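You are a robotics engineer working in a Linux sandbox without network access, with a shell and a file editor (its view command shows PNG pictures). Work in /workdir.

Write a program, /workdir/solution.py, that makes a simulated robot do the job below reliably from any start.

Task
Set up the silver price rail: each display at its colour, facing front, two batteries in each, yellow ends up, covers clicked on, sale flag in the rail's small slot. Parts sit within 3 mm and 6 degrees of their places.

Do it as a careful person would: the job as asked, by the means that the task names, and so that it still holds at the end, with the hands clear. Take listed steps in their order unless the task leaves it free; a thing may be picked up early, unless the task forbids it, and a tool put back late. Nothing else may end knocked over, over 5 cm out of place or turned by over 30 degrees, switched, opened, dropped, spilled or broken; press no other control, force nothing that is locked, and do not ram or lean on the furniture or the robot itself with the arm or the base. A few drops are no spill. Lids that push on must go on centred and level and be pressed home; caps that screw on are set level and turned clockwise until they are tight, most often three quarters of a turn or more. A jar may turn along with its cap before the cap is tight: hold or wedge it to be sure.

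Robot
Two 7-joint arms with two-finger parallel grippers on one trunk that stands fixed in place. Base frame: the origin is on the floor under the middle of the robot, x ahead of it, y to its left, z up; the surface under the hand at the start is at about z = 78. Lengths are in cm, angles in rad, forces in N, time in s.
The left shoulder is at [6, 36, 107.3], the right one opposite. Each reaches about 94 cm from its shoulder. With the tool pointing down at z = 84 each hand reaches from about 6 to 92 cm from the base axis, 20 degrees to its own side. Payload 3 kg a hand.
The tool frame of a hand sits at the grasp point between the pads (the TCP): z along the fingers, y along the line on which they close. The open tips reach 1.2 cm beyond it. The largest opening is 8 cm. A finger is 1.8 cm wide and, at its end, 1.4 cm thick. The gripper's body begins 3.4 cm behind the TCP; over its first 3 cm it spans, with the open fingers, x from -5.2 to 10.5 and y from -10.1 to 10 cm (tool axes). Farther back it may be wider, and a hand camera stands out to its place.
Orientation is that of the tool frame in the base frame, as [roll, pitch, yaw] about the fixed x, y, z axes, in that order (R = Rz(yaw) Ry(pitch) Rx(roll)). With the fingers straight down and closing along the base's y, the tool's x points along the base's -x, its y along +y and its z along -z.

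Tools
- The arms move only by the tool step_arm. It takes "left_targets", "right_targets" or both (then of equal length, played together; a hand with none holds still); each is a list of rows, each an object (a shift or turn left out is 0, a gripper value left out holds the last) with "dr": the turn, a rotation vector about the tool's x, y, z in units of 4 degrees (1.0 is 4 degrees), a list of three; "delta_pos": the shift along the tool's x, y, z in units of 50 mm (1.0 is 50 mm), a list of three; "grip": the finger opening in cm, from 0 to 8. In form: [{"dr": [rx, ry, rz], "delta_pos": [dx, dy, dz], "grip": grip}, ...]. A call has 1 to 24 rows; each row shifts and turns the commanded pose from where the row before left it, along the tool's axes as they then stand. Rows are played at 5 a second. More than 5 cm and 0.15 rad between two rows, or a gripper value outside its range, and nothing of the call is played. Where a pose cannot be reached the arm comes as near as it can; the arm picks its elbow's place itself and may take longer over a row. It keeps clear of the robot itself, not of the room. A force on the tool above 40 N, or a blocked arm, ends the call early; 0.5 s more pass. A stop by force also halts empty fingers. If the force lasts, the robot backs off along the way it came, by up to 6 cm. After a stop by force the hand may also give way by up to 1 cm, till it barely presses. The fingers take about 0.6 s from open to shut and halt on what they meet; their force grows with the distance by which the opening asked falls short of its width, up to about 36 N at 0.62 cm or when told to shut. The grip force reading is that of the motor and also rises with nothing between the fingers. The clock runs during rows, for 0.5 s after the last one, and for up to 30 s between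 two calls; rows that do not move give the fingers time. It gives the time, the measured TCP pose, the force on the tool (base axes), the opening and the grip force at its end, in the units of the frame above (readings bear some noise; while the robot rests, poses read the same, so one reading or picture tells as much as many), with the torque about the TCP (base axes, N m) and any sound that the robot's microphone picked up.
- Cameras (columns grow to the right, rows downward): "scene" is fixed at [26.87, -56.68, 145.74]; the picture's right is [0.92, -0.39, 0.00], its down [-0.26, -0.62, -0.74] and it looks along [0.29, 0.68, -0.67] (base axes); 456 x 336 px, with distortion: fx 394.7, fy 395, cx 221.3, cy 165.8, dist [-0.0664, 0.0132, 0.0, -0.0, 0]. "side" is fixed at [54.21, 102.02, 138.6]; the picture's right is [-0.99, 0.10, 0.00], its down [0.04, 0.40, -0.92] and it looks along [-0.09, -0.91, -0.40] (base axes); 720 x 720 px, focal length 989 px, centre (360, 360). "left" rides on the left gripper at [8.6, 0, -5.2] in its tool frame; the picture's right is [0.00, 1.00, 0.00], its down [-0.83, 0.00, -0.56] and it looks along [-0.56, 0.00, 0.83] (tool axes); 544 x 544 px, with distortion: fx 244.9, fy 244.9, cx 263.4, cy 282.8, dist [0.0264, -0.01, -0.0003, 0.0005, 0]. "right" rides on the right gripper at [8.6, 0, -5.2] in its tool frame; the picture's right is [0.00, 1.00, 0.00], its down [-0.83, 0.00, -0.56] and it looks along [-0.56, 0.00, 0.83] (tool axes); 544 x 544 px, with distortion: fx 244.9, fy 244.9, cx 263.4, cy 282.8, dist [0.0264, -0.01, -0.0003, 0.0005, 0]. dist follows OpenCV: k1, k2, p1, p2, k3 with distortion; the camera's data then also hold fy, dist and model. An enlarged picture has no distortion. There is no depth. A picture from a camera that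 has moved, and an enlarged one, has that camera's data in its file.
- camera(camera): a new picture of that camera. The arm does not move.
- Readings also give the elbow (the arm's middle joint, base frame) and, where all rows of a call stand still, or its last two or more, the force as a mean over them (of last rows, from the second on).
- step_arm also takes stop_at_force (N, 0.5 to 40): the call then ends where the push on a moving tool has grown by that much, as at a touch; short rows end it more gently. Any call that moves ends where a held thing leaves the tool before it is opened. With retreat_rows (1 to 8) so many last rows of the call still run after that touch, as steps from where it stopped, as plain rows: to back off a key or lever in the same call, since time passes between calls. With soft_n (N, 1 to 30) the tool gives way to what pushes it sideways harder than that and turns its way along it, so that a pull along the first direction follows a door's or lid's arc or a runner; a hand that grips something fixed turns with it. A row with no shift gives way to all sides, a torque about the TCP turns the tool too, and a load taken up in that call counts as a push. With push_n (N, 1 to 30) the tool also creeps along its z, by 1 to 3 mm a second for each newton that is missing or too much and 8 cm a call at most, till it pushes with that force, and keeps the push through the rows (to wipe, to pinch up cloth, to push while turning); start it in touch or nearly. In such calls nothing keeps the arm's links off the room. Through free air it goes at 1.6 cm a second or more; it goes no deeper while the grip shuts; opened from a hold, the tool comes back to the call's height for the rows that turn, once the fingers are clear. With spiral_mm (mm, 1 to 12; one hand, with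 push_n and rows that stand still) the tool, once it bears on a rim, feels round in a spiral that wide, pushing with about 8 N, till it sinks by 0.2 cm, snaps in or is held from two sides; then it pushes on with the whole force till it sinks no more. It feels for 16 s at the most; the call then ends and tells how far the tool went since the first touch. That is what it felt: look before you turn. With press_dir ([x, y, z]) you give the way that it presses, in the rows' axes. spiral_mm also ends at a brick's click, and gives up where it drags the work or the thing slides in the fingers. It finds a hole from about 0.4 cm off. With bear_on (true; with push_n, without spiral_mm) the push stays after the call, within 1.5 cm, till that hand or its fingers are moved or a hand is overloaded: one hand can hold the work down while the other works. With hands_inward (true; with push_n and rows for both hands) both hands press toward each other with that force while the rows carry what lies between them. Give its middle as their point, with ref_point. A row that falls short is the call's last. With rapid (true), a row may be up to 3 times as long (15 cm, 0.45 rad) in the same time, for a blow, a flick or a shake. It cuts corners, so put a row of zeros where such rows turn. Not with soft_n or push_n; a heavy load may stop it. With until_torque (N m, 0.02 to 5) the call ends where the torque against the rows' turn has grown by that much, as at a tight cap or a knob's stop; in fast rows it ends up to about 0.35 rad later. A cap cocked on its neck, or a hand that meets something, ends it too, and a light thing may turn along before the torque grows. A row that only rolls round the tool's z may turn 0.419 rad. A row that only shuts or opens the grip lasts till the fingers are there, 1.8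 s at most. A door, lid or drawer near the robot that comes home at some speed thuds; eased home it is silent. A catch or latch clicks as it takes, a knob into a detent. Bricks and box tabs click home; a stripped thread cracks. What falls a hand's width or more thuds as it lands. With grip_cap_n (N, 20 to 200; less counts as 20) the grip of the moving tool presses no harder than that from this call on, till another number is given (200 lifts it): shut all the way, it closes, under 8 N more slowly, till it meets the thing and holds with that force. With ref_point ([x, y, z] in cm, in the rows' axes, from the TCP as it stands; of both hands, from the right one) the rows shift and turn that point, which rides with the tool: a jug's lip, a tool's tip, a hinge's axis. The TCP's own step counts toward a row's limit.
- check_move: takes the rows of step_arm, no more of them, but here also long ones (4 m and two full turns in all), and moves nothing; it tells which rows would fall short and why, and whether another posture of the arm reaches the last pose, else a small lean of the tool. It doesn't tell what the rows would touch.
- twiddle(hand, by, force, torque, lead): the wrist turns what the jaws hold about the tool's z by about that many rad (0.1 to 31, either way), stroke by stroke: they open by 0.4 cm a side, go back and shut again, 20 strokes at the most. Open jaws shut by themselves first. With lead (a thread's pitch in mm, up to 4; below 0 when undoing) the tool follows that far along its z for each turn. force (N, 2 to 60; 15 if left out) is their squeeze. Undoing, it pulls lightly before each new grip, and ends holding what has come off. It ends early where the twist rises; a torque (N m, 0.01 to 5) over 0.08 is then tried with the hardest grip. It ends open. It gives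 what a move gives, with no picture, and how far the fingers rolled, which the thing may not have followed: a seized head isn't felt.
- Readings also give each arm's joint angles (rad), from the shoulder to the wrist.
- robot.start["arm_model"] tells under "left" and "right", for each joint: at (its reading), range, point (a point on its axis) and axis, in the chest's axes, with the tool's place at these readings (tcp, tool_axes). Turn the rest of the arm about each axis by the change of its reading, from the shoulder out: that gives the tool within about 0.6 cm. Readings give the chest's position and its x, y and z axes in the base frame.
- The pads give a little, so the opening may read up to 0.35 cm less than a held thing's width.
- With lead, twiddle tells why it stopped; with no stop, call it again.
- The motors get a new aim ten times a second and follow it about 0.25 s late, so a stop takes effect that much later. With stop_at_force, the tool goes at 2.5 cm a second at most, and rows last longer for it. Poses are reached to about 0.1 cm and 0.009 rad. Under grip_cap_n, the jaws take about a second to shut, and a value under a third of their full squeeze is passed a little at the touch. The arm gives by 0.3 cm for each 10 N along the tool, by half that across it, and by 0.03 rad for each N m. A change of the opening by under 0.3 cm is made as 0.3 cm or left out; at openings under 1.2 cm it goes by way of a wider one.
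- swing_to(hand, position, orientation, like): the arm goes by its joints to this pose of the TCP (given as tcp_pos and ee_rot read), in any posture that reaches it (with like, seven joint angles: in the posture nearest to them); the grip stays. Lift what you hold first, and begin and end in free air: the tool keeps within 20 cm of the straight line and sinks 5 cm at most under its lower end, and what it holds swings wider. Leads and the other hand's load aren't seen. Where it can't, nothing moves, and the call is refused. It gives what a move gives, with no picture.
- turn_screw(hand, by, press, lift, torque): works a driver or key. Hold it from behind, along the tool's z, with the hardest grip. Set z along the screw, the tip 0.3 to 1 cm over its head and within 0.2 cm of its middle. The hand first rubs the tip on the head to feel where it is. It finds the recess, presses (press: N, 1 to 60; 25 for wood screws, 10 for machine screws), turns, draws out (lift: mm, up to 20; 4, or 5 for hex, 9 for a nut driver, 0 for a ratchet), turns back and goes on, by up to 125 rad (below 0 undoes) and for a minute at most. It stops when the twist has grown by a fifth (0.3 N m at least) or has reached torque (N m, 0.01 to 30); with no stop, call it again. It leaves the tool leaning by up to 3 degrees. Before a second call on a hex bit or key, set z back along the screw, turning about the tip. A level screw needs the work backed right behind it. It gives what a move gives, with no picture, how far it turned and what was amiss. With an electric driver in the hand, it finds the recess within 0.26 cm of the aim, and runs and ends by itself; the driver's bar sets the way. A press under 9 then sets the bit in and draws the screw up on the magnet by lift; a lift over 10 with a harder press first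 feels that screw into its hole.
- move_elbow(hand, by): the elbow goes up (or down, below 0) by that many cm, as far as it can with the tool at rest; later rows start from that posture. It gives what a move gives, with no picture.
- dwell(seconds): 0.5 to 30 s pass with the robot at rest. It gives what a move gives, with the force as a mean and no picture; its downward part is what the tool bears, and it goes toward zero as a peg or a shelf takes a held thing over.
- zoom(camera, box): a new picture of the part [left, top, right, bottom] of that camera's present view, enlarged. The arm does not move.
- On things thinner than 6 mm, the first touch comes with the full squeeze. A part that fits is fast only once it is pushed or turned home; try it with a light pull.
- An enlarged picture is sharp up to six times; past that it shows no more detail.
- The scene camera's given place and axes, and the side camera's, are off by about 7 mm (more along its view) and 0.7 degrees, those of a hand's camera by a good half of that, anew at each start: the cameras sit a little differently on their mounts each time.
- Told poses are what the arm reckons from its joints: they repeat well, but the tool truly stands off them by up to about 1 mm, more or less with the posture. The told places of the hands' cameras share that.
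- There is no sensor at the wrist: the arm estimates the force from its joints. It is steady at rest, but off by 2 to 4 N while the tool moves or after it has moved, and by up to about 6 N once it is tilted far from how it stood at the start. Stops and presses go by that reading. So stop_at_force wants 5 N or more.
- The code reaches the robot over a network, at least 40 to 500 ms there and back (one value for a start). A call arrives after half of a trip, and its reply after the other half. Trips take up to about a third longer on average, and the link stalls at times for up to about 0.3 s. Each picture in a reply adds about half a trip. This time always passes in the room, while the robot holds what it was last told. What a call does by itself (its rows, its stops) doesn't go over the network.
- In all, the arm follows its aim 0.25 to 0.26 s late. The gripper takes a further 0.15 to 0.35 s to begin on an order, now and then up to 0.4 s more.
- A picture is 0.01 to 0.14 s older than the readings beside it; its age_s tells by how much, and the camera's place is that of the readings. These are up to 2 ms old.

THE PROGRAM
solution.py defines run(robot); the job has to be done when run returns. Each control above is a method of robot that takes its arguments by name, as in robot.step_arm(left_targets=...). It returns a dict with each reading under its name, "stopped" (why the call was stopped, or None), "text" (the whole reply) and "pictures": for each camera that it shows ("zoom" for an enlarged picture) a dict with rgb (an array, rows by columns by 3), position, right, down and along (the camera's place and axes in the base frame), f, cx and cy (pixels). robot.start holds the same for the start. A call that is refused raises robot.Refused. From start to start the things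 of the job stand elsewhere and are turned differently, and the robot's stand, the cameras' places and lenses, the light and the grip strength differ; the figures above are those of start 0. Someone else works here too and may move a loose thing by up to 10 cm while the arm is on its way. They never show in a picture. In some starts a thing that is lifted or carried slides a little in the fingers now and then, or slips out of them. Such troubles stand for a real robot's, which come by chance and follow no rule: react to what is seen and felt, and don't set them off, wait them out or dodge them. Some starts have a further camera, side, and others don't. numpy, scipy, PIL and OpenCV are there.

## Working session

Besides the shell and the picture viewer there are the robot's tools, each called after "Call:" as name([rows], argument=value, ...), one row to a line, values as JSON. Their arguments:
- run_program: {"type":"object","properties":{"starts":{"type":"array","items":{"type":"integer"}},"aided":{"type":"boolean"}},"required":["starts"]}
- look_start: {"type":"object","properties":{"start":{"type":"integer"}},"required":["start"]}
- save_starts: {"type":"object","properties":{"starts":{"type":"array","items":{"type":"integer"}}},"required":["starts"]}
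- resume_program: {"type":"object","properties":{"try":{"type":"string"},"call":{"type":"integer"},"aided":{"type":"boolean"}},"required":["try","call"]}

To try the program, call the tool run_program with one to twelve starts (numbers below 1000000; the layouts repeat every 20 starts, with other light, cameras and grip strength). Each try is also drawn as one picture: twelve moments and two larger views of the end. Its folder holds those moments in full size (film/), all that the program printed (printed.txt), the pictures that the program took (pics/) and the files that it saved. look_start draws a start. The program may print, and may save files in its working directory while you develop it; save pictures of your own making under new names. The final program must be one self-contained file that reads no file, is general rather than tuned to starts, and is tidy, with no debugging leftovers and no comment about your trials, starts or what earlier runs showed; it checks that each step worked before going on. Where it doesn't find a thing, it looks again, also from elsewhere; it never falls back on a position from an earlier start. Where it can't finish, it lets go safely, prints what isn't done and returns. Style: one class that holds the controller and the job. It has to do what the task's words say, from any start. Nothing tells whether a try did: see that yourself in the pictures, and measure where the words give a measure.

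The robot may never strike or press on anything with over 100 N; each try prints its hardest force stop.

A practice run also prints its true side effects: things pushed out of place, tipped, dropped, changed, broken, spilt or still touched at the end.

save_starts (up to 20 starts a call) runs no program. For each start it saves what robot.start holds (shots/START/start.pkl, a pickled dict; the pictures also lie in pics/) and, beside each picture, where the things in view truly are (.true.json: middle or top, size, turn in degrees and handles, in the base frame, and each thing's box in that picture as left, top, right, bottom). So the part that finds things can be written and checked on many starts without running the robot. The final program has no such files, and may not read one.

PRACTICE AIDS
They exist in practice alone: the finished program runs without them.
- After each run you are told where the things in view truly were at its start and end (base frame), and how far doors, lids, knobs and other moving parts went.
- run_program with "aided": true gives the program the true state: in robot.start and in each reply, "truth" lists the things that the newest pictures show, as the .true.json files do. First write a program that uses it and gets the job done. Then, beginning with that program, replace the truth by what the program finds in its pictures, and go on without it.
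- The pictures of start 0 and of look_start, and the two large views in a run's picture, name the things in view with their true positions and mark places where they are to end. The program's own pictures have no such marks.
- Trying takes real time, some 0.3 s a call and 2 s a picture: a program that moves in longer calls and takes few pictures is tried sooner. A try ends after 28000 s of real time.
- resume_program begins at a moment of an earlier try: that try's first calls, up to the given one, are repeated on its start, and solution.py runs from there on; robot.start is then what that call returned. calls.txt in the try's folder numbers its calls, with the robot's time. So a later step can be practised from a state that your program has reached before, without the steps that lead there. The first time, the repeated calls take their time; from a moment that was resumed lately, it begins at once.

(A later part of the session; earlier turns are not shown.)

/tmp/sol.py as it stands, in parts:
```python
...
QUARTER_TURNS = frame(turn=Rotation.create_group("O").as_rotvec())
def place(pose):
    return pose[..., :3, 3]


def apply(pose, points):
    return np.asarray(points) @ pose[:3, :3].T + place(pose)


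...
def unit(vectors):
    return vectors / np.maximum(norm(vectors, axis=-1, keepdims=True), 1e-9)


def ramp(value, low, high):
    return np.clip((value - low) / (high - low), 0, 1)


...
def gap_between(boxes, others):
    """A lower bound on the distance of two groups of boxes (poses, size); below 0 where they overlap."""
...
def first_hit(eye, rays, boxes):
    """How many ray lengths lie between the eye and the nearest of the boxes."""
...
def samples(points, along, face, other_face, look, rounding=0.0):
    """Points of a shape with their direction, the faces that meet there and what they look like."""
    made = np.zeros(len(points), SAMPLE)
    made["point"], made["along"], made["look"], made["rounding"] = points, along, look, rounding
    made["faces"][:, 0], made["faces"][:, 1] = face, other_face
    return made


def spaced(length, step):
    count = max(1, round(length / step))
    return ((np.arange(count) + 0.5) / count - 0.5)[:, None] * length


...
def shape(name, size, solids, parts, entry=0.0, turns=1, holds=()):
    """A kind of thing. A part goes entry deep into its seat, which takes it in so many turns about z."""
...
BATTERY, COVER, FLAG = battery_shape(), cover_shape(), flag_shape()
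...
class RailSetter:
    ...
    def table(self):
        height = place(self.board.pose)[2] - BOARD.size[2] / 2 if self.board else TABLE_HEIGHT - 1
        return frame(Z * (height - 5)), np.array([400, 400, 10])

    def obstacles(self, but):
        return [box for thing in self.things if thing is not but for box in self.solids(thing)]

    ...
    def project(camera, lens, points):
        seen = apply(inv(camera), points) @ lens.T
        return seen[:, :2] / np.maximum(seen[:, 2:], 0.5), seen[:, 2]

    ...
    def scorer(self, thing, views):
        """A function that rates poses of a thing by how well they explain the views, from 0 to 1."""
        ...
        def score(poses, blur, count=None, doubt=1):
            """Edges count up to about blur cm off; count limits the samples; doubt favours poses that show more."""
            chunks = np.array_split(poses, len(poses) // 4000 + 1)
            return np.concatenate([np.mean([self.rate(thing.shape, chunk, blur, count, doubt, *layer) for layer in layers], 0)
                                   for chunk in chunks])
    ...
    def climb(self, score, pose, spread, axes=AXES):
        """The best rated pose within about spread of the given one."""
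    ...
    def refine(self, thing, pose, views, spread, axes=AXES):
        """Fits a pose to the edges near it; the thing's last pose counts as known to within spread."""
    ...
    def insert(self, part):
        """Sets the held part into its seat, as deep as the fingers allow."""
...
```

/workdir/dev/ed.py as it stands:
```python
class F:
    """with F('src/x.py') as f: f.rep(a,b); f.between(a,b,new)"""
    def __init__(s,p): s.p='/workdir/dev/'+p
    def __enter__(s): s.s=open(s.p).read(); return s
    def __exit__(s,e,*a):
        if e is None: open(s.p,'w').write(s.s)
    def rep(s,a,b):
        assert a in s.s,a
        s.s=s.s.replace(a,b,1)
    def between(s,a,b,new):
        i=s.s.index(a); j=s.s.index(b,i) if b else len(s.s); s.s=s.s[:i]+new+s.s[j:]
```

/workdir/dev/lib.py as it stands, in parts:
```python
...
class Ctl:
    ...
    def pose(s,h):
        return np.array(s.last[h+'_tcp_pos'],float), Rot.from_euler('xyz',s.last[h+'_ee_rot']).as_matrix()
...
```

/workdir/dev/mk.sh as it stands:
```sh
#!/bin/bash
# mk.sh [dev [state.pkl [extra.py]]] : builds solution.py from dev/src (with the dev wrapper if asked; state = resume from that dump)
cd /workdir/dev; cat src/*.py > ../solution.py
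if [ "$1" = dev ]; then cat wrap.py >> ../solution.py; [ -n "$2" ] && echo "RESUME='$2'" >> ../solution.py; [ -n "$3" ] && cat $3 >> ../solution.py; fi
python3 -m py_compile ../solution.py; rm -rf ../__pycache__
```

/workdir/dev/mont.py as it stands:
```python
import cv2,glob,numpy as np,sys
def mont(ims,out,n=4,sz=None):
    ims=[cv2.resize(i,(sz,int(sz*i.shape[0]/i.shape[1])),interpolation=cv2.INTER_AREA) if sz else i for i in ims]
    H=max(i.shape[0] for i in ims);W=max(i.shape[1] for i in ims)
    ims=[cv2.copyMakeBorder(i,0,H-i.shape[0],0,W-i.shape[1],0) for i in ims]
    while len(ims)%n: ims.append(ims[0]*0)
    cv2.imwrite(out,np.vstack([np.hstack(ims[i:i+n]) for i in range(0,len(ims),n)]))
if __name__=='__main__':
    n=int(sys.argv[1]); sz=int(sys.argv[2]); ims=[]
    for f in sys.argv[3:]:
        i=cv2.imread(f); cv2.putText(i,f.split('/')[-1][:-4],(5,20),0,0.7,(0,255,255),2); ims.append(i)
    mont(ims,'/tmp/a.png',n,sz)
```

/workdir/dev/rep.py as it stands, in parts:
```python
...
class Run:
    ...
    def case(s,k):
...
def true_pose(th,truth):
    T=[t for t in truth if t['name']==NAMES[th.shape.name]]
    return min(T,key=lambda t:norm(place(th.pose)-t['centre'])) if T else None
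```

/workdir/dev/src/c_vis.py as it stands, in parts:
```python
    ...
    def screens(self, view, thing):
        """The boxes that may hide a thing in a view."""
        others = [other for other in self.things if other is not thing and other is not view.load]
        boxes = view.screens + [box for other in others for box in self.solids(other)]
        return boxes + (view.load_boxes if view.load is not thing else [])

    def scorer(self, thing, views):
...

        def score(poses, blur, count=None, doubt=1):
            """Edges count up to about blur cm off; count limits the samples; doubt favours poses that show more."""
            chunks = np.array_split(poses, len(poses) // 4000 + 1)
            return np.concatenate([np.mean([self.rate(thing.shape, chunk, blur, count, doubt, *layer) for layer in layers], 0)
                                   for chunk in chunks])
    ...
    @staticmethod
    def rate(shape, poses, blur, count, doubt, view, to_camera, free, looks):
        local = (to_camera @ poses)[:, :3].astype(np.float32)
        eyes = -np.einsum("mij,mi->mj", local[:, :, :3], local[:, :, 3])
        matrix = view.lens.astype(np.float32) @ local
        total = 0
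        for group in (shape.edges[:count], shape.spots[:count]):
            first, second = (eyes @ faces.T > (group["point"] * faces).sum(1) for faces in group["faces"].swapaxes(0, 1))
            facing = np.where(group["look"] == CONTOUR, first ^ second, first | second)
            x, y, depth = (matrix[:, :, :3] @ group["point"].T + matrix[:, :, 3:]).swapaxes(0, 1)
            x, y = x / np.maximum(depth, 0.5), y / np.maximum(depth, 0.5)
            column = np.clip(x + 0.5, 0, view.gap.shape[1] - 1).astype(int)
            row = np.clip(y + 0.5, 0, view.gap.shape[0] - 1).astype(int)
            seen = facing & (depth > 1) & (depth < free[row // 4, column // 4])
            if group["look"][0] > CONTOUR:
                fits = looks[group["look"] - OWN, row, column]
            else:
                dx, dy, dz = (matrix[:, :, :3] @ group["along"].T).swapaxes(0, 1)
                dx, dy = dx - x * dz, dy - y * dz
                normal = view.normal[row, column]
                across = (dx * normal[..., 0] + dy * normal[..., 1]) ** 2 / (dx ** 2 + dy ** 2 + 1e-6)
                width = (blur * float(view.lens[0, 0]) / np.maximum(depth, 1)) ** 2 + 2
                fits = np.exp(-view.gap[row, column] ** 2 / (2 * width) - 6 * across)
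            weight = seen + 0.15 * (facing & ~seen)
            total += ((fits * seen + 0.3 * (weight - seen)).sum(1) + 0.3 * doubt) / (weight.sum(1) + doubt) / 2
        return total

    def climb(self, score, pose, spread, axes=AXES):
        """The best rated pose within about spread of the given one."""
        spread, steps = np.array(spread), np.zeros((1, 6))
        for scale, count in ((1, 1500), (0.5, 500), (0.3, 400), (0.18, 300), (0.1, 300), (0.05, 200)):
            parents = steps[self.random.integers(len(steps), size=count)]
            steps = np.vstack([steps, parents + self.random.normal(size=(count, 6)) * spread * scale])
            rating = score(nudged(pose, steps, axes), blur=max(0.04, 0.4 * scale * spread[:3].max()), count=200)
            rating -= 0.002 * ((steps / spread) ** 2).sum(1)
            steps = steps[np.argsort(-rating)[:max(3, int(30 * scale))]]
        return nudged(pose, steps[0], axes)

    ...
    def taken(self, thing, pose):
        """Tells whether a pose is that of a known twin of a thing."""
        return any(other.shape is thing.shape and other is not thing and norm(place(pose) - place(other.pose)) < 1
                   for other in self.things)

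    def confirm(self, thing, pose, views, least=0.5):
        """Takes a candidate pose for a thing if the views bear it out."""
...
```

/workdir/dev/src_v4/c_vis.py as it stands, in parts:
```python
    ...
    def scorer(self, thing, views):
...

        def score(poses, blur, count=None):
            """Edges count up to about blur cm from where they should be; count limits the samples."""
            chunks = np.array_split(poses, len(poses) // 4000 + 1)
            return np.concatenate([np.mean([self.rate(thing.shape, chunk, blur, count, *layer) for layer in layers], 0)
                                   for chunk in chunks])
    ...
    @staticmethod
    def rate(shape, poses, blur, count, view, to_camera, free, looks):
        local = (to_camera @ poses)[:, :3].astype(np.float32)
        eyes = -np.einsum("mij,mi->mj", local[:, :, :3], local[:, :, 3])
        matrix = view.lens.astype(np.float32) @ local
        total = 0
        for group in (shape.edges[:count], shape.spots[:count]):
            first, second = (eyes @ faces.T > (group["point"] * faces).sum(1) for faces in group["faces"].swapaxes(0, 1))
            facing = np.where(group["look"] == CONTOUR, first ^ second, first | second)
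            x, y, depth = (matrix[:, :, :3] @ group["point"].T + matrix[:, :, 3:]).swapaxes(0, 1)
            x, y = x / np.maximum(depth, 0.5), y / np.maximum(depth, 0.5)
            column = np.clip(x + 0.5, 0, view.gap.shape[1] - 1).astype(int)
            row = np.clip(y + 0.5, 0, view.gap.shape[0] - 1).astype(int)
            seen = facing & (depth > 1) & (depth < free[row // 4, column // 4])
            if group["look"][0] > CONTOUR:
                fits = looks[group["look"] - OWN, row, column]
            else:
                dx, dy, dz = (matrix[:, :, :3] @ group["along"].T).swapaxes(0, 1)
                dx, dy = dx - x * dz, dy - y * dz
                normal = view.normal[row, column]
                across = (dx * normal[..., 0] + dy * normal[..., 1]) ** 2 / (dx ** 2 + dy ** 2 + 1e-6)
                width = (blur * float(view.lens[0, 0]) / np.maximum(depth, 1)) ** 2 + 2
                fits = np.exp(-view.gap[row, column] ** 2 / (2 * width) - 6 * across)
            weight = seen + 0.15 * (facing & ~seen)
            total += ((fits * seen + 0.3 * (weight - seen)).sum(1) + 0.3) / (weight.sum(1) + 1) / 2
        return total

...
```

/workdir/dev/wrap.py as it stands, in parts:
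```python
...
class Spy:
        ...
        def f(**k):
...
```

```bash
cd /workdir/dev; cat > t13.py <<'E'
# ratings of the look-alike poses in inspections
from rep import *
for name,ks in (('045_start3',(2,3,16,17,27)),('044_start3',None)):
  R=Run(name)
  ks=ks or [k for k,m in enumerate(R.M) if len(m['views'])==4 and m['rating']>0.75][:7]
  for k in ks:
    c,th,vs,r=R.case(k); score=c.scorer(th,vs); t=true_pose(th,r['truth']); print(name,k,'tilt',t['tilt'])
    alike = QUARTER_TURNS[norm(abs(QUARTER_TURNS[:, :3, :3]) @ th.shape.size - th.shape.size, axis=1) < 0.5]
    base=th.pose
    for a in alike:
        if a[1,1]<0: continue
        p=c.climb(score,base@a,np.repeat((0.15,0.03),3)); th.pose=p; q=c.refine(th,p,vs,np.repeat((0.15,0.03),3))
        print('   up',p[:3,2],*[np.r_[score(x[None],blur=0.06),score(x[None],blur=0.06,doubt=200),score(x[None],blur=0.03),score(x[None],blur=0.03,doubt=200)]*100 for x in (p,q)],place(q)[2].round(2))
E
python3 t13.py
```

```text
045_start3 2 tilt 0
   up [ 0.01 -0.   -1.  ] [74.26 38.6  70.17 36.66] [73.73 38.43 69.35 36.35] 80.32
   up [ 0.01 -0.    1.  ] [90.44 47.17 85.53 45.4 ] [89.5  46.76 83.87 44.73] 80.33
   up [ 1.   -0.04  0.02] [74.72 40.71 70.55 38.82] [74.26 40.48 69.97 38.53] 80.26
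   up [-1.    0.05  0.05] [73.35 40.69 68.61 38.81] [72.85 40.5  68.03 38.62] 80.28
045_start3 3 tilt 0
   up [-0.  0. -1.] [75.46 38.92 70.33 36.5 ] [74.71 38.57 69.94 36.31] 80.34
   up [ 0. -0.  1.] [90.32 46.93 84.45 44.81] [89.26 46.53 83.18 44.33] 80.35
   up [1.   0.   0.02] [75.7  40.69 71.05 38.6 ] [75.46 40.53 70.3  38.2 ] 80.26
   up [-1.    0.01  0.05] [76.36 41.31 70.55 39.03] [75.26 40.88 69.37 38.58] 80.3
045_start3 16 tilt 90
   up [ 1.    0.01 -0.01] [83.45 44.47 78.43 42.19] [83.39 44.41 78.25 42.14] 80.45
   up [-1.   -0.01 -0.01] [89.83 46.57 84.48 44.51] [89.81 46.61 84.42 44.54] 80.43
   up [ 0.01 -0.01 -1.  ] [75.67 39.17 70.13 36.56] [75.45 39.11 69.93 36.51] 80.52
   up [-0.03 -0.    1.  ] [88.13 45.73 82.68 43.77] [85.54 45.45 79.67 43.34] 80.49
045_start3 17 tilt 90
   up [-0.01  0.   -1.  ] [78.34 40.23 72.32 37.39] [77.42 39.8  72.25 37.37] 80.63
   up [0.03 0.01 1.  ] [90.62 46.14 84.8  44.16] [88.09 45.27 82.11 43.25] 80.53
   up [-0.95 -0.32 -0.01] [88.64 45.68 83.42 43.47] [88.42 45.6  82.73 43.19] 80.43
   up [ 0.95  0.32 -0.04] [83.86 43.11 78.05 40.92] [82.95 42.79 77.17 40.68] 80.46
045_start3 27 tilt 0
   up [ 0.02 -0.02 -1.  ] [69.72 38.39 65.   36.32] [67.03 38.18 62.9  36.37] 80.36
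   up [-0.02  0.01  1.  ] [89.82 45.88 86.22 44.63] [89.44 45.78 85.73 44.51] 80.34
   up [ 0.97 -0.23  0.03] [79.59 41.   75.69 39.21] [78.92 40.8  74.87 39.  ] 80.25
   up [-0.97  0.22 -0.04] [75.15 41.06 72.4  40.09] [74.71 40.9  72.01 39.96] 80.23
044_start3 2 tilt 90
   up [ 0.02  0.02 -1.  ] [72.45 38.67 67.19 36.34] [68.47 38.42 63.83 36.35] 80.55
   up [-0.02  0.    1.  ] [85.16 44.12 80.88 42.64] [84.76 43.9  79.99 42.25] 80.5
   up [-1.    0.07 -0.01] [73.93 41.58 69.42 39.97] [72.02 41.29 67.06 39.51] 80.48
   up [ 1.   -0.07  0.  ] [86.15 43.72 82.25 41.92] [85.56 43.58 81.45 41.68] 80.48
044_start3 3 tilt 90
   up [ 0.    0.01 -1.  ] [77.45 39.98 71.88 37.43] [76.27 39.43 71.13 37.06] 80.5
   up [-0.05 -0.01  1.  ] [88.56 45.47 83.97 43.87] [83.56 43.32 78.09 41.5 ] 80.42
   up [-1.   -0.07 -0.03] [86.24 45.27 80.79 43.22] [86.11 45.27 80.85 43.29] 80.43
   up [ 1.    0.07 -0.  ] [86.71 45.2  82.27 43.31] [85.76 44.95 81.08 42.94] 80.43
044_start3 5 tilt 90
   up [ 0.05  0.01 -1.  ] [77.46 39.98 71.28 37.09] [73.65 38.19 68.75 35.96] 80.52
   up [-0.05 -0.01  1.  ] [89.08 45.82 83.9  43.99] [84.93 43.87 80.6  42.4 ] 80.41
   up [ 1.    0.09 -0.  ] [86.16 45.21 81.58 43.21] [85.55 45.03 80.74 42.96] 80.43
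   up [-1.   -0.09 -0.03] [86.16 45.36 80.68 43.27] [85.28 45.09 79.64 42.94] 80.43
044_start3 6 tilt 90
   up [ 0.99  0.1  -0.01] [86.28 45.16 82.11 43.33] [85.6  44.93 81.02 42.94] 80.46
   up [-0.99 -0.1  -0.01] [89.53 46.17 84.41 44.24] [88.85 45.89 83.43 43.85] 80.45
   up [ 0.    0.01 -1.  ] [78.16 40.15 72.54 37.62] [76.6  39.35 71.04 36.83] 80.52
   up [-0.05 -0.01  1.  ] [88.08 45.83 82.33 43.81] [83.77 43.32 79.34 41.84] 80.42
044_start3 7 tilt 90
   up [1.   0.04 0.  ] [82.97 43.9  78.55 42.03] [82.74 43.82 78.29 41.95] 80.47
   up [-1.   -0.04 -0.02] [85.36 44.95 80.78 43.31] [84.8  44.77 80.37 43.18] 80.47
   up [-0.04 -0.    1.  ] [85.71 43.88 80.86 42.23] [82.72 43.51 76.96 41.6 ] 80.47
   up [ 0.    0.02 -1.  ] [77.7  39.69 72.98 37.63] [76.   39.06 71.12 36.99] 80.52
044_start3 11 tilt 0
   up [-0.01 -0.   -1.  ] [77.16 39.73 73.39 37.95] [76.74 39.54 72.72 37.65] 80.37
   up [0.01 0.   1.  ] [93.12 48.01 88.76 46.45] [92.17 47.66 87.77 46.08] 80.37
   up [-1.   -0.05  0.07] [76.67 41.77 72.23 39.99] [75.19 41.23 71.24 39.7 ] 80.25
   up [1.   0.06 0.01] [76.04 41.09 71.37 39.01] [74.71 40.52 70.1  38.44] 80.35
044_start3 12 tilt 61
   up [ 0.86 -0.   -0.51] [88.33 43.37 84.16 41.55] [86.83 42.96 80.84 40.59] 80.06
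   up [-0.86  0.    0.51] [93.5  46.32 90.09 45.15] [91.34 45.7  85.9  43.95] 80.05
   up [-0.52 -0.01 -0.85] [83.12 42.54 76.6  39.47] [74.66 41.58 68.17 38.63] 79.98
   up [0.5  0.   0.87] [90.06 45.78 84.23 43.86] [86.64 44.73 81.62 43.08] 80.14
```

```bash
cd /workdir/dev; grep  "^   M" ../runs/044_start3/log.txt | cut -c1-60 | sed -n '3,8p'; python3 - <<'E'
from rep import *
from mont import mont
R=Run('044_start3'); ims=[]
for k in (2,3,6,7):
    for n in R.M[k]['views']:
        im=cv2.resize(cv2.imread(R.files[n]),(350,350)); cv2.putText(im,f'M{k}',(5,25),0,0.8,(0,255,255),2); ims.append(im)
mont(ims,'/tmp/a.png',4)
E
```

```text
   M2 cover  [18, 20, 22, 24] r 0.85 moved [ 0.02 -0.01 -0. 
   M3 cover  [40, 42, 44, 46] r 0.83 moved [-0.   -0.01 -0.0
   M4 sale flag  [34, 38] r 0.67 moved [-0.17  0.05 -0.02  0
   M5 cover  [57, 59, 61, 63] r 0.83 moved [ 0.01  0.01 -0.0
   M6 cover  [78, 80, 82, 86] r 0.89 moved [ 0.    0.01 -0. 
   M7 cover  [103, 105, 107, 109] r 0.85 moved [-0.01 -0.01 
```

View /tmp/a.png

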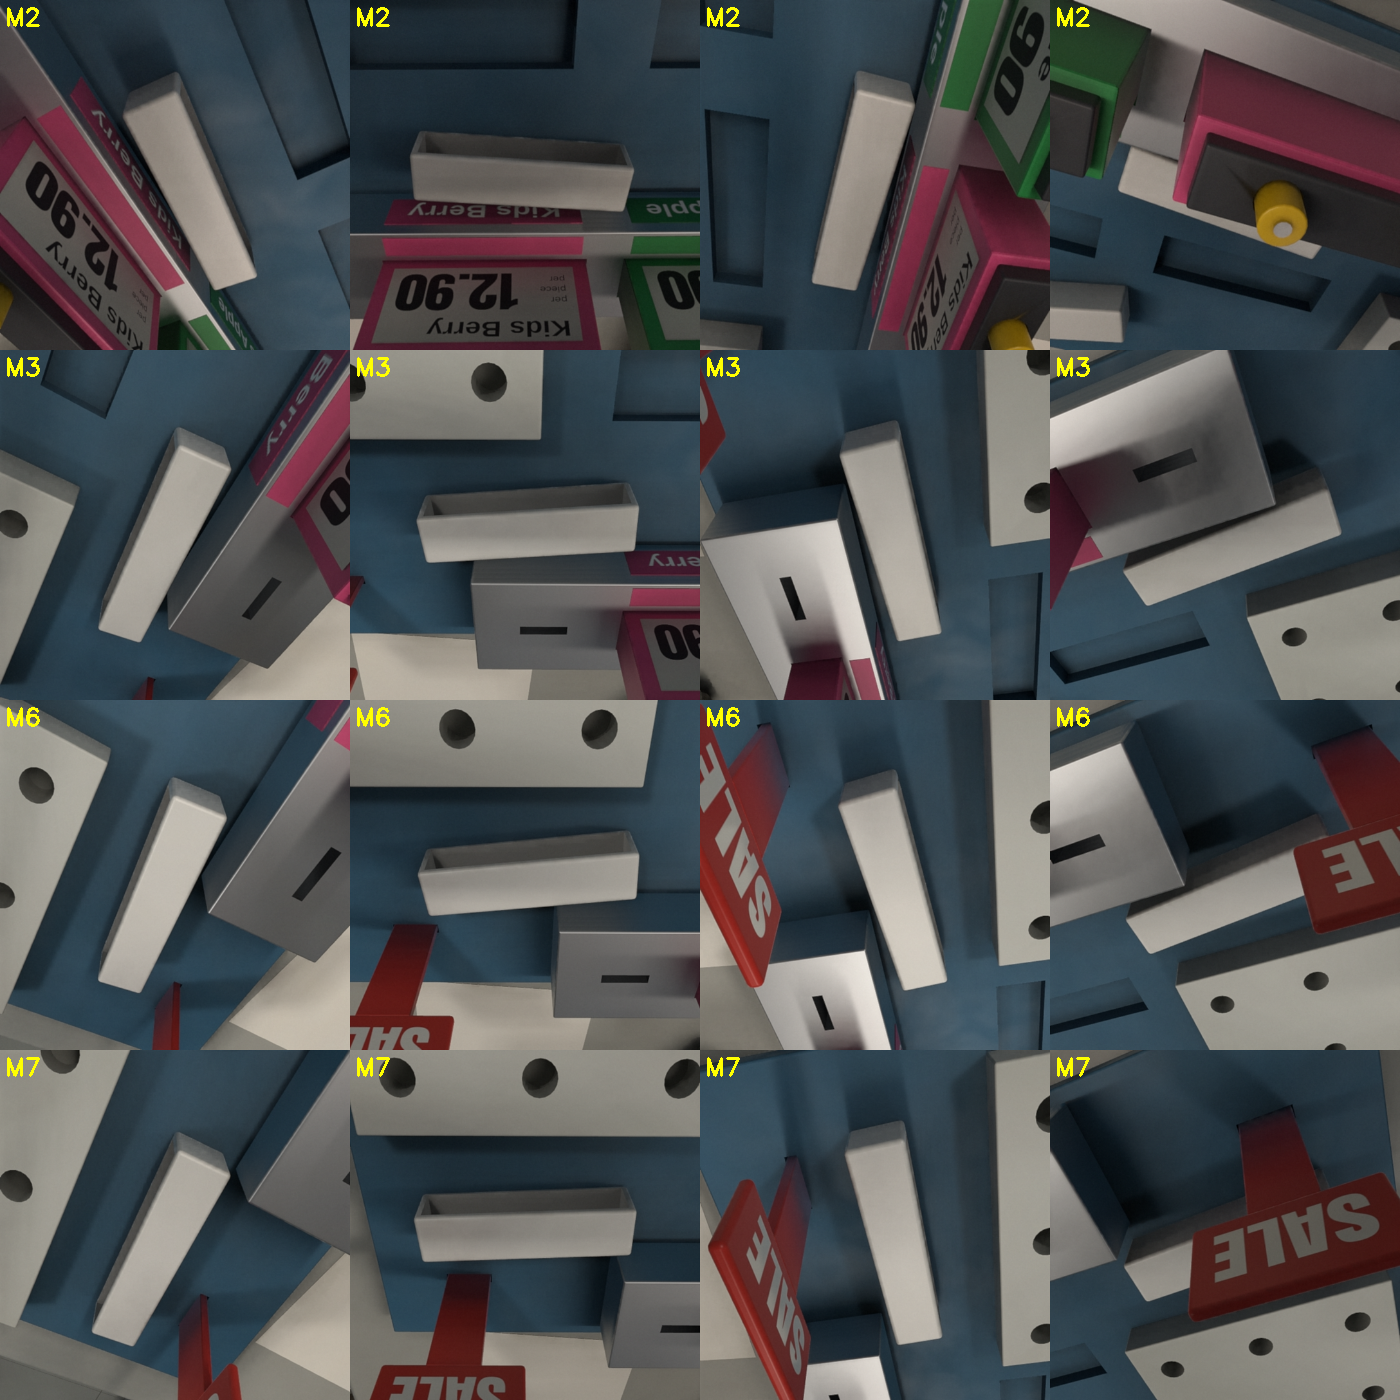

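```bash
cd /workdir/dev; cat > /tmp/e.py <<'E'
import sys; sys.path.insert(0,'/workdir/dev')
from ed import F
with F('src/c_vis.py') as f:
    f.rep('''        def score(poses, blur, count=None, doubt=1):
            """Edges count up to about blur cm off; count limits the samples; doubt favours poses that show more."""
''','''        def score(poses, blur, count=None):
            """Edges count up to about blur cm from where they should be; count limits the samples."""
''')
    f.rep("blur, count, doubt, *layer)","blur, count, *layer)")
    f.rep("blur, count, doubt, view,","blur, count, view,")
    f.rep("0.3 * doubt) / (weight.sum(1) + doubt)","0.3) / (weight.sum(1) + 1)")
    f.rep('''    def climb(self''','''    def unevenness(self, cover, pose, views):
        """The largest step in brightness along the closed faces of a cover in this pose; its open side shows one."""
        steps = [0.0]
        for view, face in product(views, (X, -X, Z)):
            camera, line = self.camera(view), apply(pose, face * COVER.size / 2 + spaced(7.8, 0.1) * Y)
            rays = line - place(camera)
            seen = (first_hit(place(camera), rays, self.screens(view, cover)) > 1) & (unit(rays) @ pose[:3, :3] @ face < -0.2)
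            pixels = self.project(camera, view.lens, line)[0][None].astype(np.float32)
            values = np.log(0.05 + cv2.remap(view.hsv[2], pixels, None, cv2.INTER_LINEAR, borderMode=cv2.BORDER_REPLICATE)[0])
            steps += list(abs(values[4:] - values[:-4])[np.convolve(~seen, np.ones(15))[9:-9] == 0])
        return max(steps)

    def climb(self''')
with F('t13.py') as f:
    f.between("th.pose=p; q=",None,"print('   up',p[:3,2],score(p[None],blur=0.06)*100,round(float(c.unevenness(th,p,vs)),2))\n")
    f.rep("(2,3,16,17,27)","(2,3,16,17,27,28,31)"); f.rep("[:7]","[:12]")
E
python3 /tmp/e.py; python3 t13.py | paste - - - - - | sed 's/   up//g; s/  */ /g; s/\t/ |/g'
```

```text
045_start3 2 tilt 0 | [ 0.01 -0. -1. ] [74.26] 0.06 | [ 0.01 -0. 1. ] [90.44] 0.06 | [ 1. -0.04 0.02] [74.72] 0.06 | [-1. 0.05 0.05] [73.35] 0.06
045_start3 3 tilt 0 | [-0. 0. -1.] [75.46] 0.3 | [ 0. -0. 1.] [90.32] 0.33 | [1. 0. 0.02] [75.7] 0.14 | [-1. 0.01 0.05] [76.36] 0.05
045_start3 16 tilt 90 | [ 1. 0.01 -0.01] [83.45] 0.53 | [-1. -0.01 -0.01] [89.83] 0.04 | [ 0.01 -0.01 -1. ] [75.67] 0.47 | [-0.03 -0. 1. ] [88.13] 0.5
045_start3 17 tilt 90 | [-0.01 0. -1. ] [78.34] 0.71 | [0.03 0.01 1. ] [90.62] 0.6 | [-0.95 -0.32 -0.01] [88.64] 0.06 | [ 0.95 0.32 -0.04] [83.86] 0.49
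045_start3 27 tilt 0 | [ 0.02 -0.02 -1. ] [69.72] 0.05 | [-0.02 0.01 1. ] [89.82] 0.06 | [ 0.97 -0.23 0.03] [79.59] 0.06 | [-0.97 0.22 -0.04] [75.15] 0.07
045_start3 28 tilt 0 | [ 0.02 -0.01 -1. ] [70.05] 0.05 | [-0.02 0.01 1. ] [89.75] 0.07 | [ 0.97 -0.22 0.03] [79.43] 0.07 | [-0.97 0.22 -0.05] [74.09] 0.07
045_start3 31 tilt 0 | [ 0.01 -0. -1. ] [69.28] 0.06 | [-0.01 0.01 1. ] [89.92] 0.06 | [ 0.97 -0.22 0.01] [79.03] 0.07 | [-0.97 0.22 -0.05] [75.49] 0.07
044_start3 2 tilt 90 | [ 0.02 0.02 -1. ] [72.45] 0.29 | [-0.02 0. 1. ] [85.16] 0.28 | [-1. 0.07 -0.01] [73.93] 0.26 | [ 1. -0.07 0. ] [86.15] 0.05
044_start3 3 tilt 90 | [ 0. 0.01 -1. ] [77.45] 0.46 | [-0.05 -0.01 1. ] [88.56] 0.33 | [-1. -0.07 -0.03] [86.24] 0.5 | [ 1. 0.07 -0. ] [86.71] 0.41
044_start3 5 tilt 90 | [ 0.05 0.01 -1. ] [77.46] 0.4 | [-0.05 -0.01 1. ] [89.08] 0.48 | [ 1. 0.09 -0. ] [86.16] 0.4 | [-1. -0.09 -0.03] [86.16] 0.54
044_start3 6 tilt 90 | [ 0.99 0.1 -0.01] [86.28] 0.6 | [-0.99 -0.1 -0.01] [89.53] 0.56 | [ 0. 0.01 -1. ] [78.16] 0.5 | [-0.05 -0.01 1. ] [88.08] 0.43
044_start3 7 tilt 90 | [1. 0.04 0. ] [82.97] 0.17 | [-1. -0.04 -0.02] [85.36] 0.52 | [-0.04 -0. 1. ] [85.71] 0.44 | [ 0. 0.02 -1. ] [77.7] 0.58
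044_start3 11 tilt 0 | [-0.01 -0. -1. ] [77.16] 0.06 | [0.01 0. 1. ] [93.12] 0.06 | [-1. -0.05 0.07] [76.67] 0.06 | [1. 0.06 0.01] [76.04] 0.06
044_start3 12 tilt 61 | [ 0.86 -0. -0.51] [88.33] 0.03 | [-0.86 0. 0.51] [93.5] 0.04 | [-0.52 -0.01 -0.85] [83.12] 0.05 | [0.5 0. 0.87] [90.06] 0.18
044_start3 13 tilt 61 | [ 0.86 -0. -0.51] [88.92] 0.03 | [-0.86 0. 0.51] [93.79] 0.05 | [-0.51 0. -0.86] [84.35] 0.05 | [0.5 0. 0.86] [89.7] 0.34
044_start3 14 tilt 61 | [ 0.86 -0. -0.51] [87.65] 0.04 | [-0.86 0. 0.51] [92.71] 0.04 | [-0.52 0. -0.85] [82.4] 0.04 | [ 0.49 -0. 0.87] [88.97] 0.12
044_start3 15 tilt 61 | [ 0.86 -0. -0.51] [88.8] 0.04 | [-0.86 0. 0.51] [93.78] 0.04 | [-0.52 -0. -0.85] [83.44] 0.08 | [0.49 0.01 0.87] [89.51] 0.35
044_start3 18 tilt 0 | [ 0.04 0.01 -1. ] [71.43] 0.13 | [-0.01 0.01 1. ] [90.86] 0.12 | [-0.97 -0.22 -0.02] [75.3] 0.12 | [0.97 0.23 0.01] [77.7] 0.04
044_start3 19 tilt 0 | [ 0.05 0.03 -1. ] [67.9] 0.11 | [-0.02 0. 1. ] [89.67] 0.11 | [-0.98 -0.2 -0.03] [76.18] 0.1 | [0.98 0.2 0.01] [77.6] 0.05
```

```bash
cd /workdir/dev; cat > /tmp/e.py <<'E'
import sys; sys.path.insert(0,'/workdir/dev')
from ed import F
with F('src/c_vis.py') as f:
    f.between('    def unevenness(','    def climb(self','''    def unevenness(self, cover, pose, views):
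        """How much the closed faces of a cover in this pose look like its open side, from 0 to 1."""
        steps = [0.0]
        for view, face in product(views, (X, -X, Z)):
            camera, line = self.camera(view), apply(pose, face * COVER.size / 2 + spaced(7.8, 0.1) * Y)
            rays, screens = line - place(camera), [(middle, size + 0.6) for middle, size in self.screens(view, cover)]
            if (first_hit(place(camera), rays, screens) > 1).all() and unit(rays.mean(0)) @ pose[:3, :3] @ face < -0.25:
                pixels = self.project(camera, view.lens, line)[0][None].astype(np.float32)
                values = cv2.remap(view.hsv[2], pixels, None, cv2.INTER_LINEAR, borderMode=cv2.BORDER_REPLICATE)[0] + 0.05
                steps.append(abs(np.log(values[4:] / values[:-4])).max())
        return ramp(max(steps), 0.1, 0.25)

''')
with F('src/d_job.py') as f:
    f.between("        return bool(poses) and self.confirm(thing, poses[score","    def follow_neighbours",'''        ratings = [score(pose[None], blur=0.06)[0] - 0.08 * (thing.shape is COVER and self.unevenness(thing, pose, views))
                   for pose in poses]
        return bool(poses) and self.confirm(thing, poses[np.argmax(ratings)], views, least=0.68)

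''')
with F('src/c_vis.py') as f:
    f.between('    def taken(self','    def confirm(','''    def taken(self, thing, pose):
        """Tells whether a pose is that of a known twin of a thing, or lies deep inside something."""
        twins = [other for other in self.things if other.shape is thing.shape and other is not thing]
        depth = -gap_between([(pose, np.zeros(3))], self.obstacles(but=thing) + [self.table()])
        return depth > 0.6 or any(norm(place(pose) - place(other.pose)) < 1 for other in twins)

''')
E
python3 /tmp/e.py; python3 t13.py | paste - - - - - | sed 's/   up//g; s/  */ /g; s/\t/ |/g'
```

```text
045_start3 2 tilt 0 | [ 0.01 -0. -1. ] [74.26] 0.0 | [ 0.01 -0. 1. ] [90.44] 0.0 | [ 1. -0.04 0.02] [74.72] 0.0 | [-1. 0.05 0.05] [73.35] 0.0
045_start3 3 tilt 0 | [-0. 0. -1.] [75.46] 0.0 | [ 0. -0. 1.] [90.32] 0.0 | [1. 0. 0.02] [75.7] 0.0 | [-1. 0.01 0.05] [76.36] 0.0
045_start3 16 tilt 90 | [ 1. 0.01 -0.01] [83.45] 1.0 | [-1. -0.01 -0.01] [89.83] 0.0 | [ 0.01 -0.01 -1. ] [75.67] 1.0 | [-0.03 -0. 1. ] [88.13] 1.0
045_start3 17 tilt 90 | [-0.01 0. -1. ] [78.34] 1.0 | [0.03 0.01 1. ] [90.62] 1.0 | [-0.95 -0.32 -0.01] [88.64] 0.0 | [ 0.95 0.32 -0.04] [83.86] 1.0
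045_start3 27 tilt 0 | [ 0.02 -0.02 -1. ] [69.72] 0.0 | [-0.02 0.01 1. ] [89.82] 0.0 | [ 0.97 -0.23 0.03] [79.59] 0.0 | [-0.97 0.22 -0.04] [75.15] 0.0
045_start3 28 tilt 0 | [ 0.02 -0.01 -1. ] [70.05] 0.0 | [-0.02 0.01 1. ] [89.75] 0.0 | [ 0.97 -0.22 0.03] [79.43] 0.0 | [-0.97 0.22 -0.05] [74.09] 0.0
045_start3 31 tilt 0 | [ 0.01 -0. -1. ] [69.28] 0.0 | [-0.01 0.01 1. ] [89.92] 0.0 | [ 0.97 -0.22 0.01] [79.03] 0.0 | [-0.97 0.22 -0.05] [75.49] 0.0
044_start3 2 tilt 90 | [ 0.02 0.02 -1. ] [72.45] 1.0 | [-0.02 0. 1. ] [85.16] 1.0 | [-1. 0.07 -0.01] [73.93] 1.0 | [ 1. -0.07 0. ] [86.15] 0.0
044_start3 3 tilt 90 | [ 0. 0.01 -1. ] [77.45] 1.0 | [-0.05 -0.01 1. ] [88.56] 1.0 | [-1. -0.07 -0.03] [86.24] 1.0 | [ 1. 0.07 -0. ] [86.71] 0.0
044_start3 5 tilt 90 | [ 0.05 0.01 -1. ] [77.46] 1.0 | [-0.05 -0.01 1. ] [89.08] 1.0 | [ 1. 0.09 -0. ] [86.16] 0.0 | [-1. -0.09 -0.03] [86.16] 1.0
044_start3 6 tilt 90 | [ 0.99 0.1 -0.01] [86.28] 0.0 | [-0.99 -0.1 -0.01] [89.53] 1.0 | [ 0. 0.01 -1. ] [78.16] 1.0 | [-0.05 -0.01 1. ] [88.08] 1.0
044_start3 7 tilt 90 | [1. 0.04 0. ] [82.97] 0.0 | [-1. -0.04 -0.02] [85.36] 1.0 | [-0.04 -0. 1. ] [85.71] 1.0 | [ 0. 0.02 -1. ] [77.7] 1.0
044_start3 11 tilt 0 | [-0.01 -0. -1. ] [77.16] 0.0 | [0.01 0. 1. ] [93.12] 0.0 | [-1. -0.05 0.07] [76.67] 0.0 | [1. 0.06 0.01] [76.04] 0.0
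044_start3 12 tilt 61 | [ 0.86 -0. -0.51] [88.33] 0.0 | [-0.86 0. 0.51] [93.5] 0.0 | [-0.52 -0.01 -0.85] [83.12] 0.0 | [0.5 0. 0.87] [90.06] 0.55
044_start3 13 tilt 61 | [ 0.86 -0. -0.51] [88.92] 0.0 | [-0.86 0. 0.51] [93.79] 0.0 | [-0.51 0. -0.86] [84.35] 0.0 | [0.5 0. 0.86] [89.7] 1.0
044_start3 14 tilt 61 | [ 0.86 -0. -0.51] [87.65] 0.0 | [-0.86 0. 0.51] [92.71] 0.0 | [-0.52 0. -0.85] [82.4] 0.0 | [ 0.49 -0. 0.87] [88.97] 0.12
044_start3 15 tilt 61 | [ 0.86 -0. -0.51] [88.8] 0.0 | [-0.86 0. 0.51] [93.78] 0.0 | [-0.52 -0. -0.85] [83.44] 0.0 | [0.49 0.01 0.87] [89.51] 1.0
044_start3 18 tilt 0 | [ 0.04 0.01 -1. ] [71.43] 0.18 | [-0.01 0.01 1. ] [90.86] 0.16 | [-0.97 -0.22 -0.02] [75.3] 0.15 | [0.97 0.23 0.01] [77.7] 0.0
044_start3 19 tilt 0 | [ 0.05 0.03 -1. ] [67.9] 0.07 | [-0.02 0. 1. ] [89.67] 0.07 | [-0.98 -0.2 -0.03] [76.18] 0.02 | [0.98 0.2 0.01] [77.6] 0.0
```

```bash
cd /workdir/dev; cat h.py > hx.py; echo "DROPS=[(2,(-8,5),1.5,(0,0),83.5),(2,(-5,10),1.8,(0,0),83.5),(2,(-7,-7),1.57,(0,0),90)]" >> hx.py; ./mk.sh dev /workdir/runs/021_start3/state_238.pkl hx.py
```

```text
(no output)
```

Call:
resume_program(try="021_start3", call=238, aided=true)

```text
start 3: the program ran to its end; ended at 1399 s after 430 calls; force stops 0; side effects: none; picture: runs/046_start3/film.png
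truly, at the start (base frame, cm): price display middle [48.5, 4.1, 82.0], turned -90.0 degrees; battery middle [48.0, -16.0, 81.9], turned -90.0 degrees; battery middle [48.0, -20.5, 81.9], turned -90.0 degrees; price display middle [48.5, -7.3, 82.0], turned -90.0 degrees; battery middle [48.0, -25.0, 81.9], turned -90.0 degrees; battery middle [43.0, -16.0, 81.9], turned -90.0 degrees; price display middle [48.5, 15.5, 82.0], turned -90.0 degrees; battery middle [43.0, -20.5, 81.9], turned -90.0 degrees; battery middle [43.0, -25.0, 81.9], turned -90.0 degrees; sale flag middle [56.8, -23.5, 83.6], turned -90.0 degrees; battery cover middle [44.1, 1.8, 80.4], turned 104.0 degrees; battery cover middle [44.2, -9.9, 80.4], turned 87.0 degrees; battery cover middle [42.5, 15.5, 80.4], turned -90.0 degrees; spray bottle trigger middle [84.8, 2.0, 100.5], turned to -0.0 degrees (shut 0.0, open 20.0); delivery note middle [69.4, -20.0, 78.0], turned -95.0 degrees; crumpled paper middle [68.1, -5.6, 79.6]
truly, at the end (base frame, cm): price display middle [57.5, 13.5, 84.4], turned -90.0 degrees; battery middle [57.6, 11.4, 86.6], turned -90.0 degrees; battery middle [57.4, 1.5, 86.6], turned -90.0 degrees; price display middle [57.5, 3.5, 84.4], turned -90.0 degrees; battery middle [57.5, -8.5, 86.6], turned -89.0 degrees; battery middle [57.5, 15.4, 86.6], turned -90.0 degrees; price display middle [57.5, -6.5, 84.4], turned -90.0 degrees; battery middle [57.4, 5.5, 86.6], turned -90.0 degrees; battery middle [57.5, -4.5, 86.6], turned -90.0 degrees; sale flag middle [57.0, -23.5, 83.6], turned -90.0 degrees; battery cover middle [44.1, 1.8, 80.4], turned 104.0 degrees; battery cover middle [48.8, 4.1, 80.3], turned -97.0 degrees; battery cover middle [51.0, -5.4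, 81.4], turned 179.0 degrees
truly, parts that move: spray bottle trigger turns from 0 (shut) to 20 (open) degrees: -0 at the start, -0 to -0 on the way, -0 at the end; right bench drawer slides from 0 (shut) to 380 (open) mm: 0 at the start, 0 to 0 on the way, 0 at the end
4] l z[ 0.  0. -1.] refind cover@65 True [48.89  4.11 80.27] up0.94 e[-0.01  0.01 -0.03 -1.01 19.15 21.  ]; None cL0 not yet NOPLAN shove@77 [50.   11.83]>[48.41  0.74] l z[ 0.  0. -1.] refind cover@82 True [48.86  4.12 80.27] up0.94 e[ 0.06  0.02 -0.03 -0.76 19.97 21.  ]; 
DROP 2 (-5, 10): None cL0 not yet refind cover@106 True [51.29 10.97 80.89] up0.68 e[-0.01  0.07 -0.01  0.09 47.52 47.  ] NOPLAN shove@118 [47.49 13.36]>[49.39 14.7 ] l z[ 0.  0. -1.] refind cover@126 True [51.56 10.99 80.45] up-0.00 e[ 0.06  0.09 -0.05 -0.04 90.09 90.  ]; None cL0 not yet NOPLAN shove@138 [52.21  5.04]>[51.69 12.73] l z[ 0.3   0.   -0.96] refind cover@145 True [51.86 14.85 80.44] up-0.01 e[ 0.06  0.05 -0.06  0.48 90.72 90.  ]; None cL0 not yet NOPLAN shove@157 [52.12  8.85]>[52.11 13.05] l z[ 0.3   0.   -0.96] refind cover@164 True [52.08 17.13 80.44] up-0.00 e[ 0.08  0.03 -0.06  0.16 90.16 90.  ]; None cL0 not yet NOPLAN shove@176 [49.33 13.82]>[51.49 13.14] l z[ 0.3   0.   -0.96] refind cover@184 True [53.04 17.22 80.46] up-0.02 e[ 0.04  0.02 -0.04  0.05 90.99 90.  ]; 
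DROP 2 (-7, -7): None cR0 not yet heard thud@207 refind cover@208 True [50.61 -6.02 80.47] up0.01 e[ 0.01  0.08 -0.03 -0.24 89.48 90.  ] NOPLAN shove@220 [47.87 -2.7 ]>[51.73 -2.12] r z[ 0.3   0.   -0.96] swing_to@232 refind cover@230 True [52.29 -5.97 80.45] up0.01 e[ 0.09  0.13 -0.05  0.27 89.52 90.  ]; None cL0 not yet NOPLAN shove@244 [ 53.62 -10.98]>[ 49.78 -10.23] l z[ 0.43  0.   -0.9 ] refind cover@255 True [51.19 -5.49 80.46] up-0.03 e[ 0.09  0.01 -0.04 -0.16 91.54 90.  ]; l passes 2 at [ 1. -3.  0.] way [-1.  0.  0.] cl [0. 0. 1.] c 4.0 cL14 not yet pass@276 ok pass@289 ok nofit cov M29 0.61 nofit cov M30 0.61 nofit cov M35 0.61 nofit cov M36 0.61 nofit cov M43 0.62 nofit cov M44 0.62 nofit cov M48 0.62 nofit cov M49 0.62 nofit cov M53 0.62 nofit cov M54 0.62 nofit cov M66 0.63 nofit cov M67 0.63 nofit cov M70 0.61 nofit cov M71 0.61 nofit cov M77 0.62 nofit cov M78 0.62 nofit cov M82 0.60 nofit cov M83 0.61 nofit cov M87 0.62 nofit cov M88 0.61 nofit cov M91 0.58 nofit cov M92 0.58 nofit cov M103 0.58 nofit cov M104 0.58 nofit cov M110 0.62 nofit cov M111 0.62 refind cover@397 True [51.06 -5.33 81.44] up-0.88 e[  0.06   0.07   0.04  -2.85 152.14 152.  ]; l passes 1 at [ 0.    3.   -0.75] way [0. 0. 1.] cl [1. 0. 0.] c 3.0 cL0 not yet nograsp@414 refind cover@415 True [51.05 -5.34 81.42] up-0.89 e[  0.05   0.06   0.02  -1.72 152.33 152.  ]; The price rail is set up.
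real 2284 cpu 307 pics 143
```

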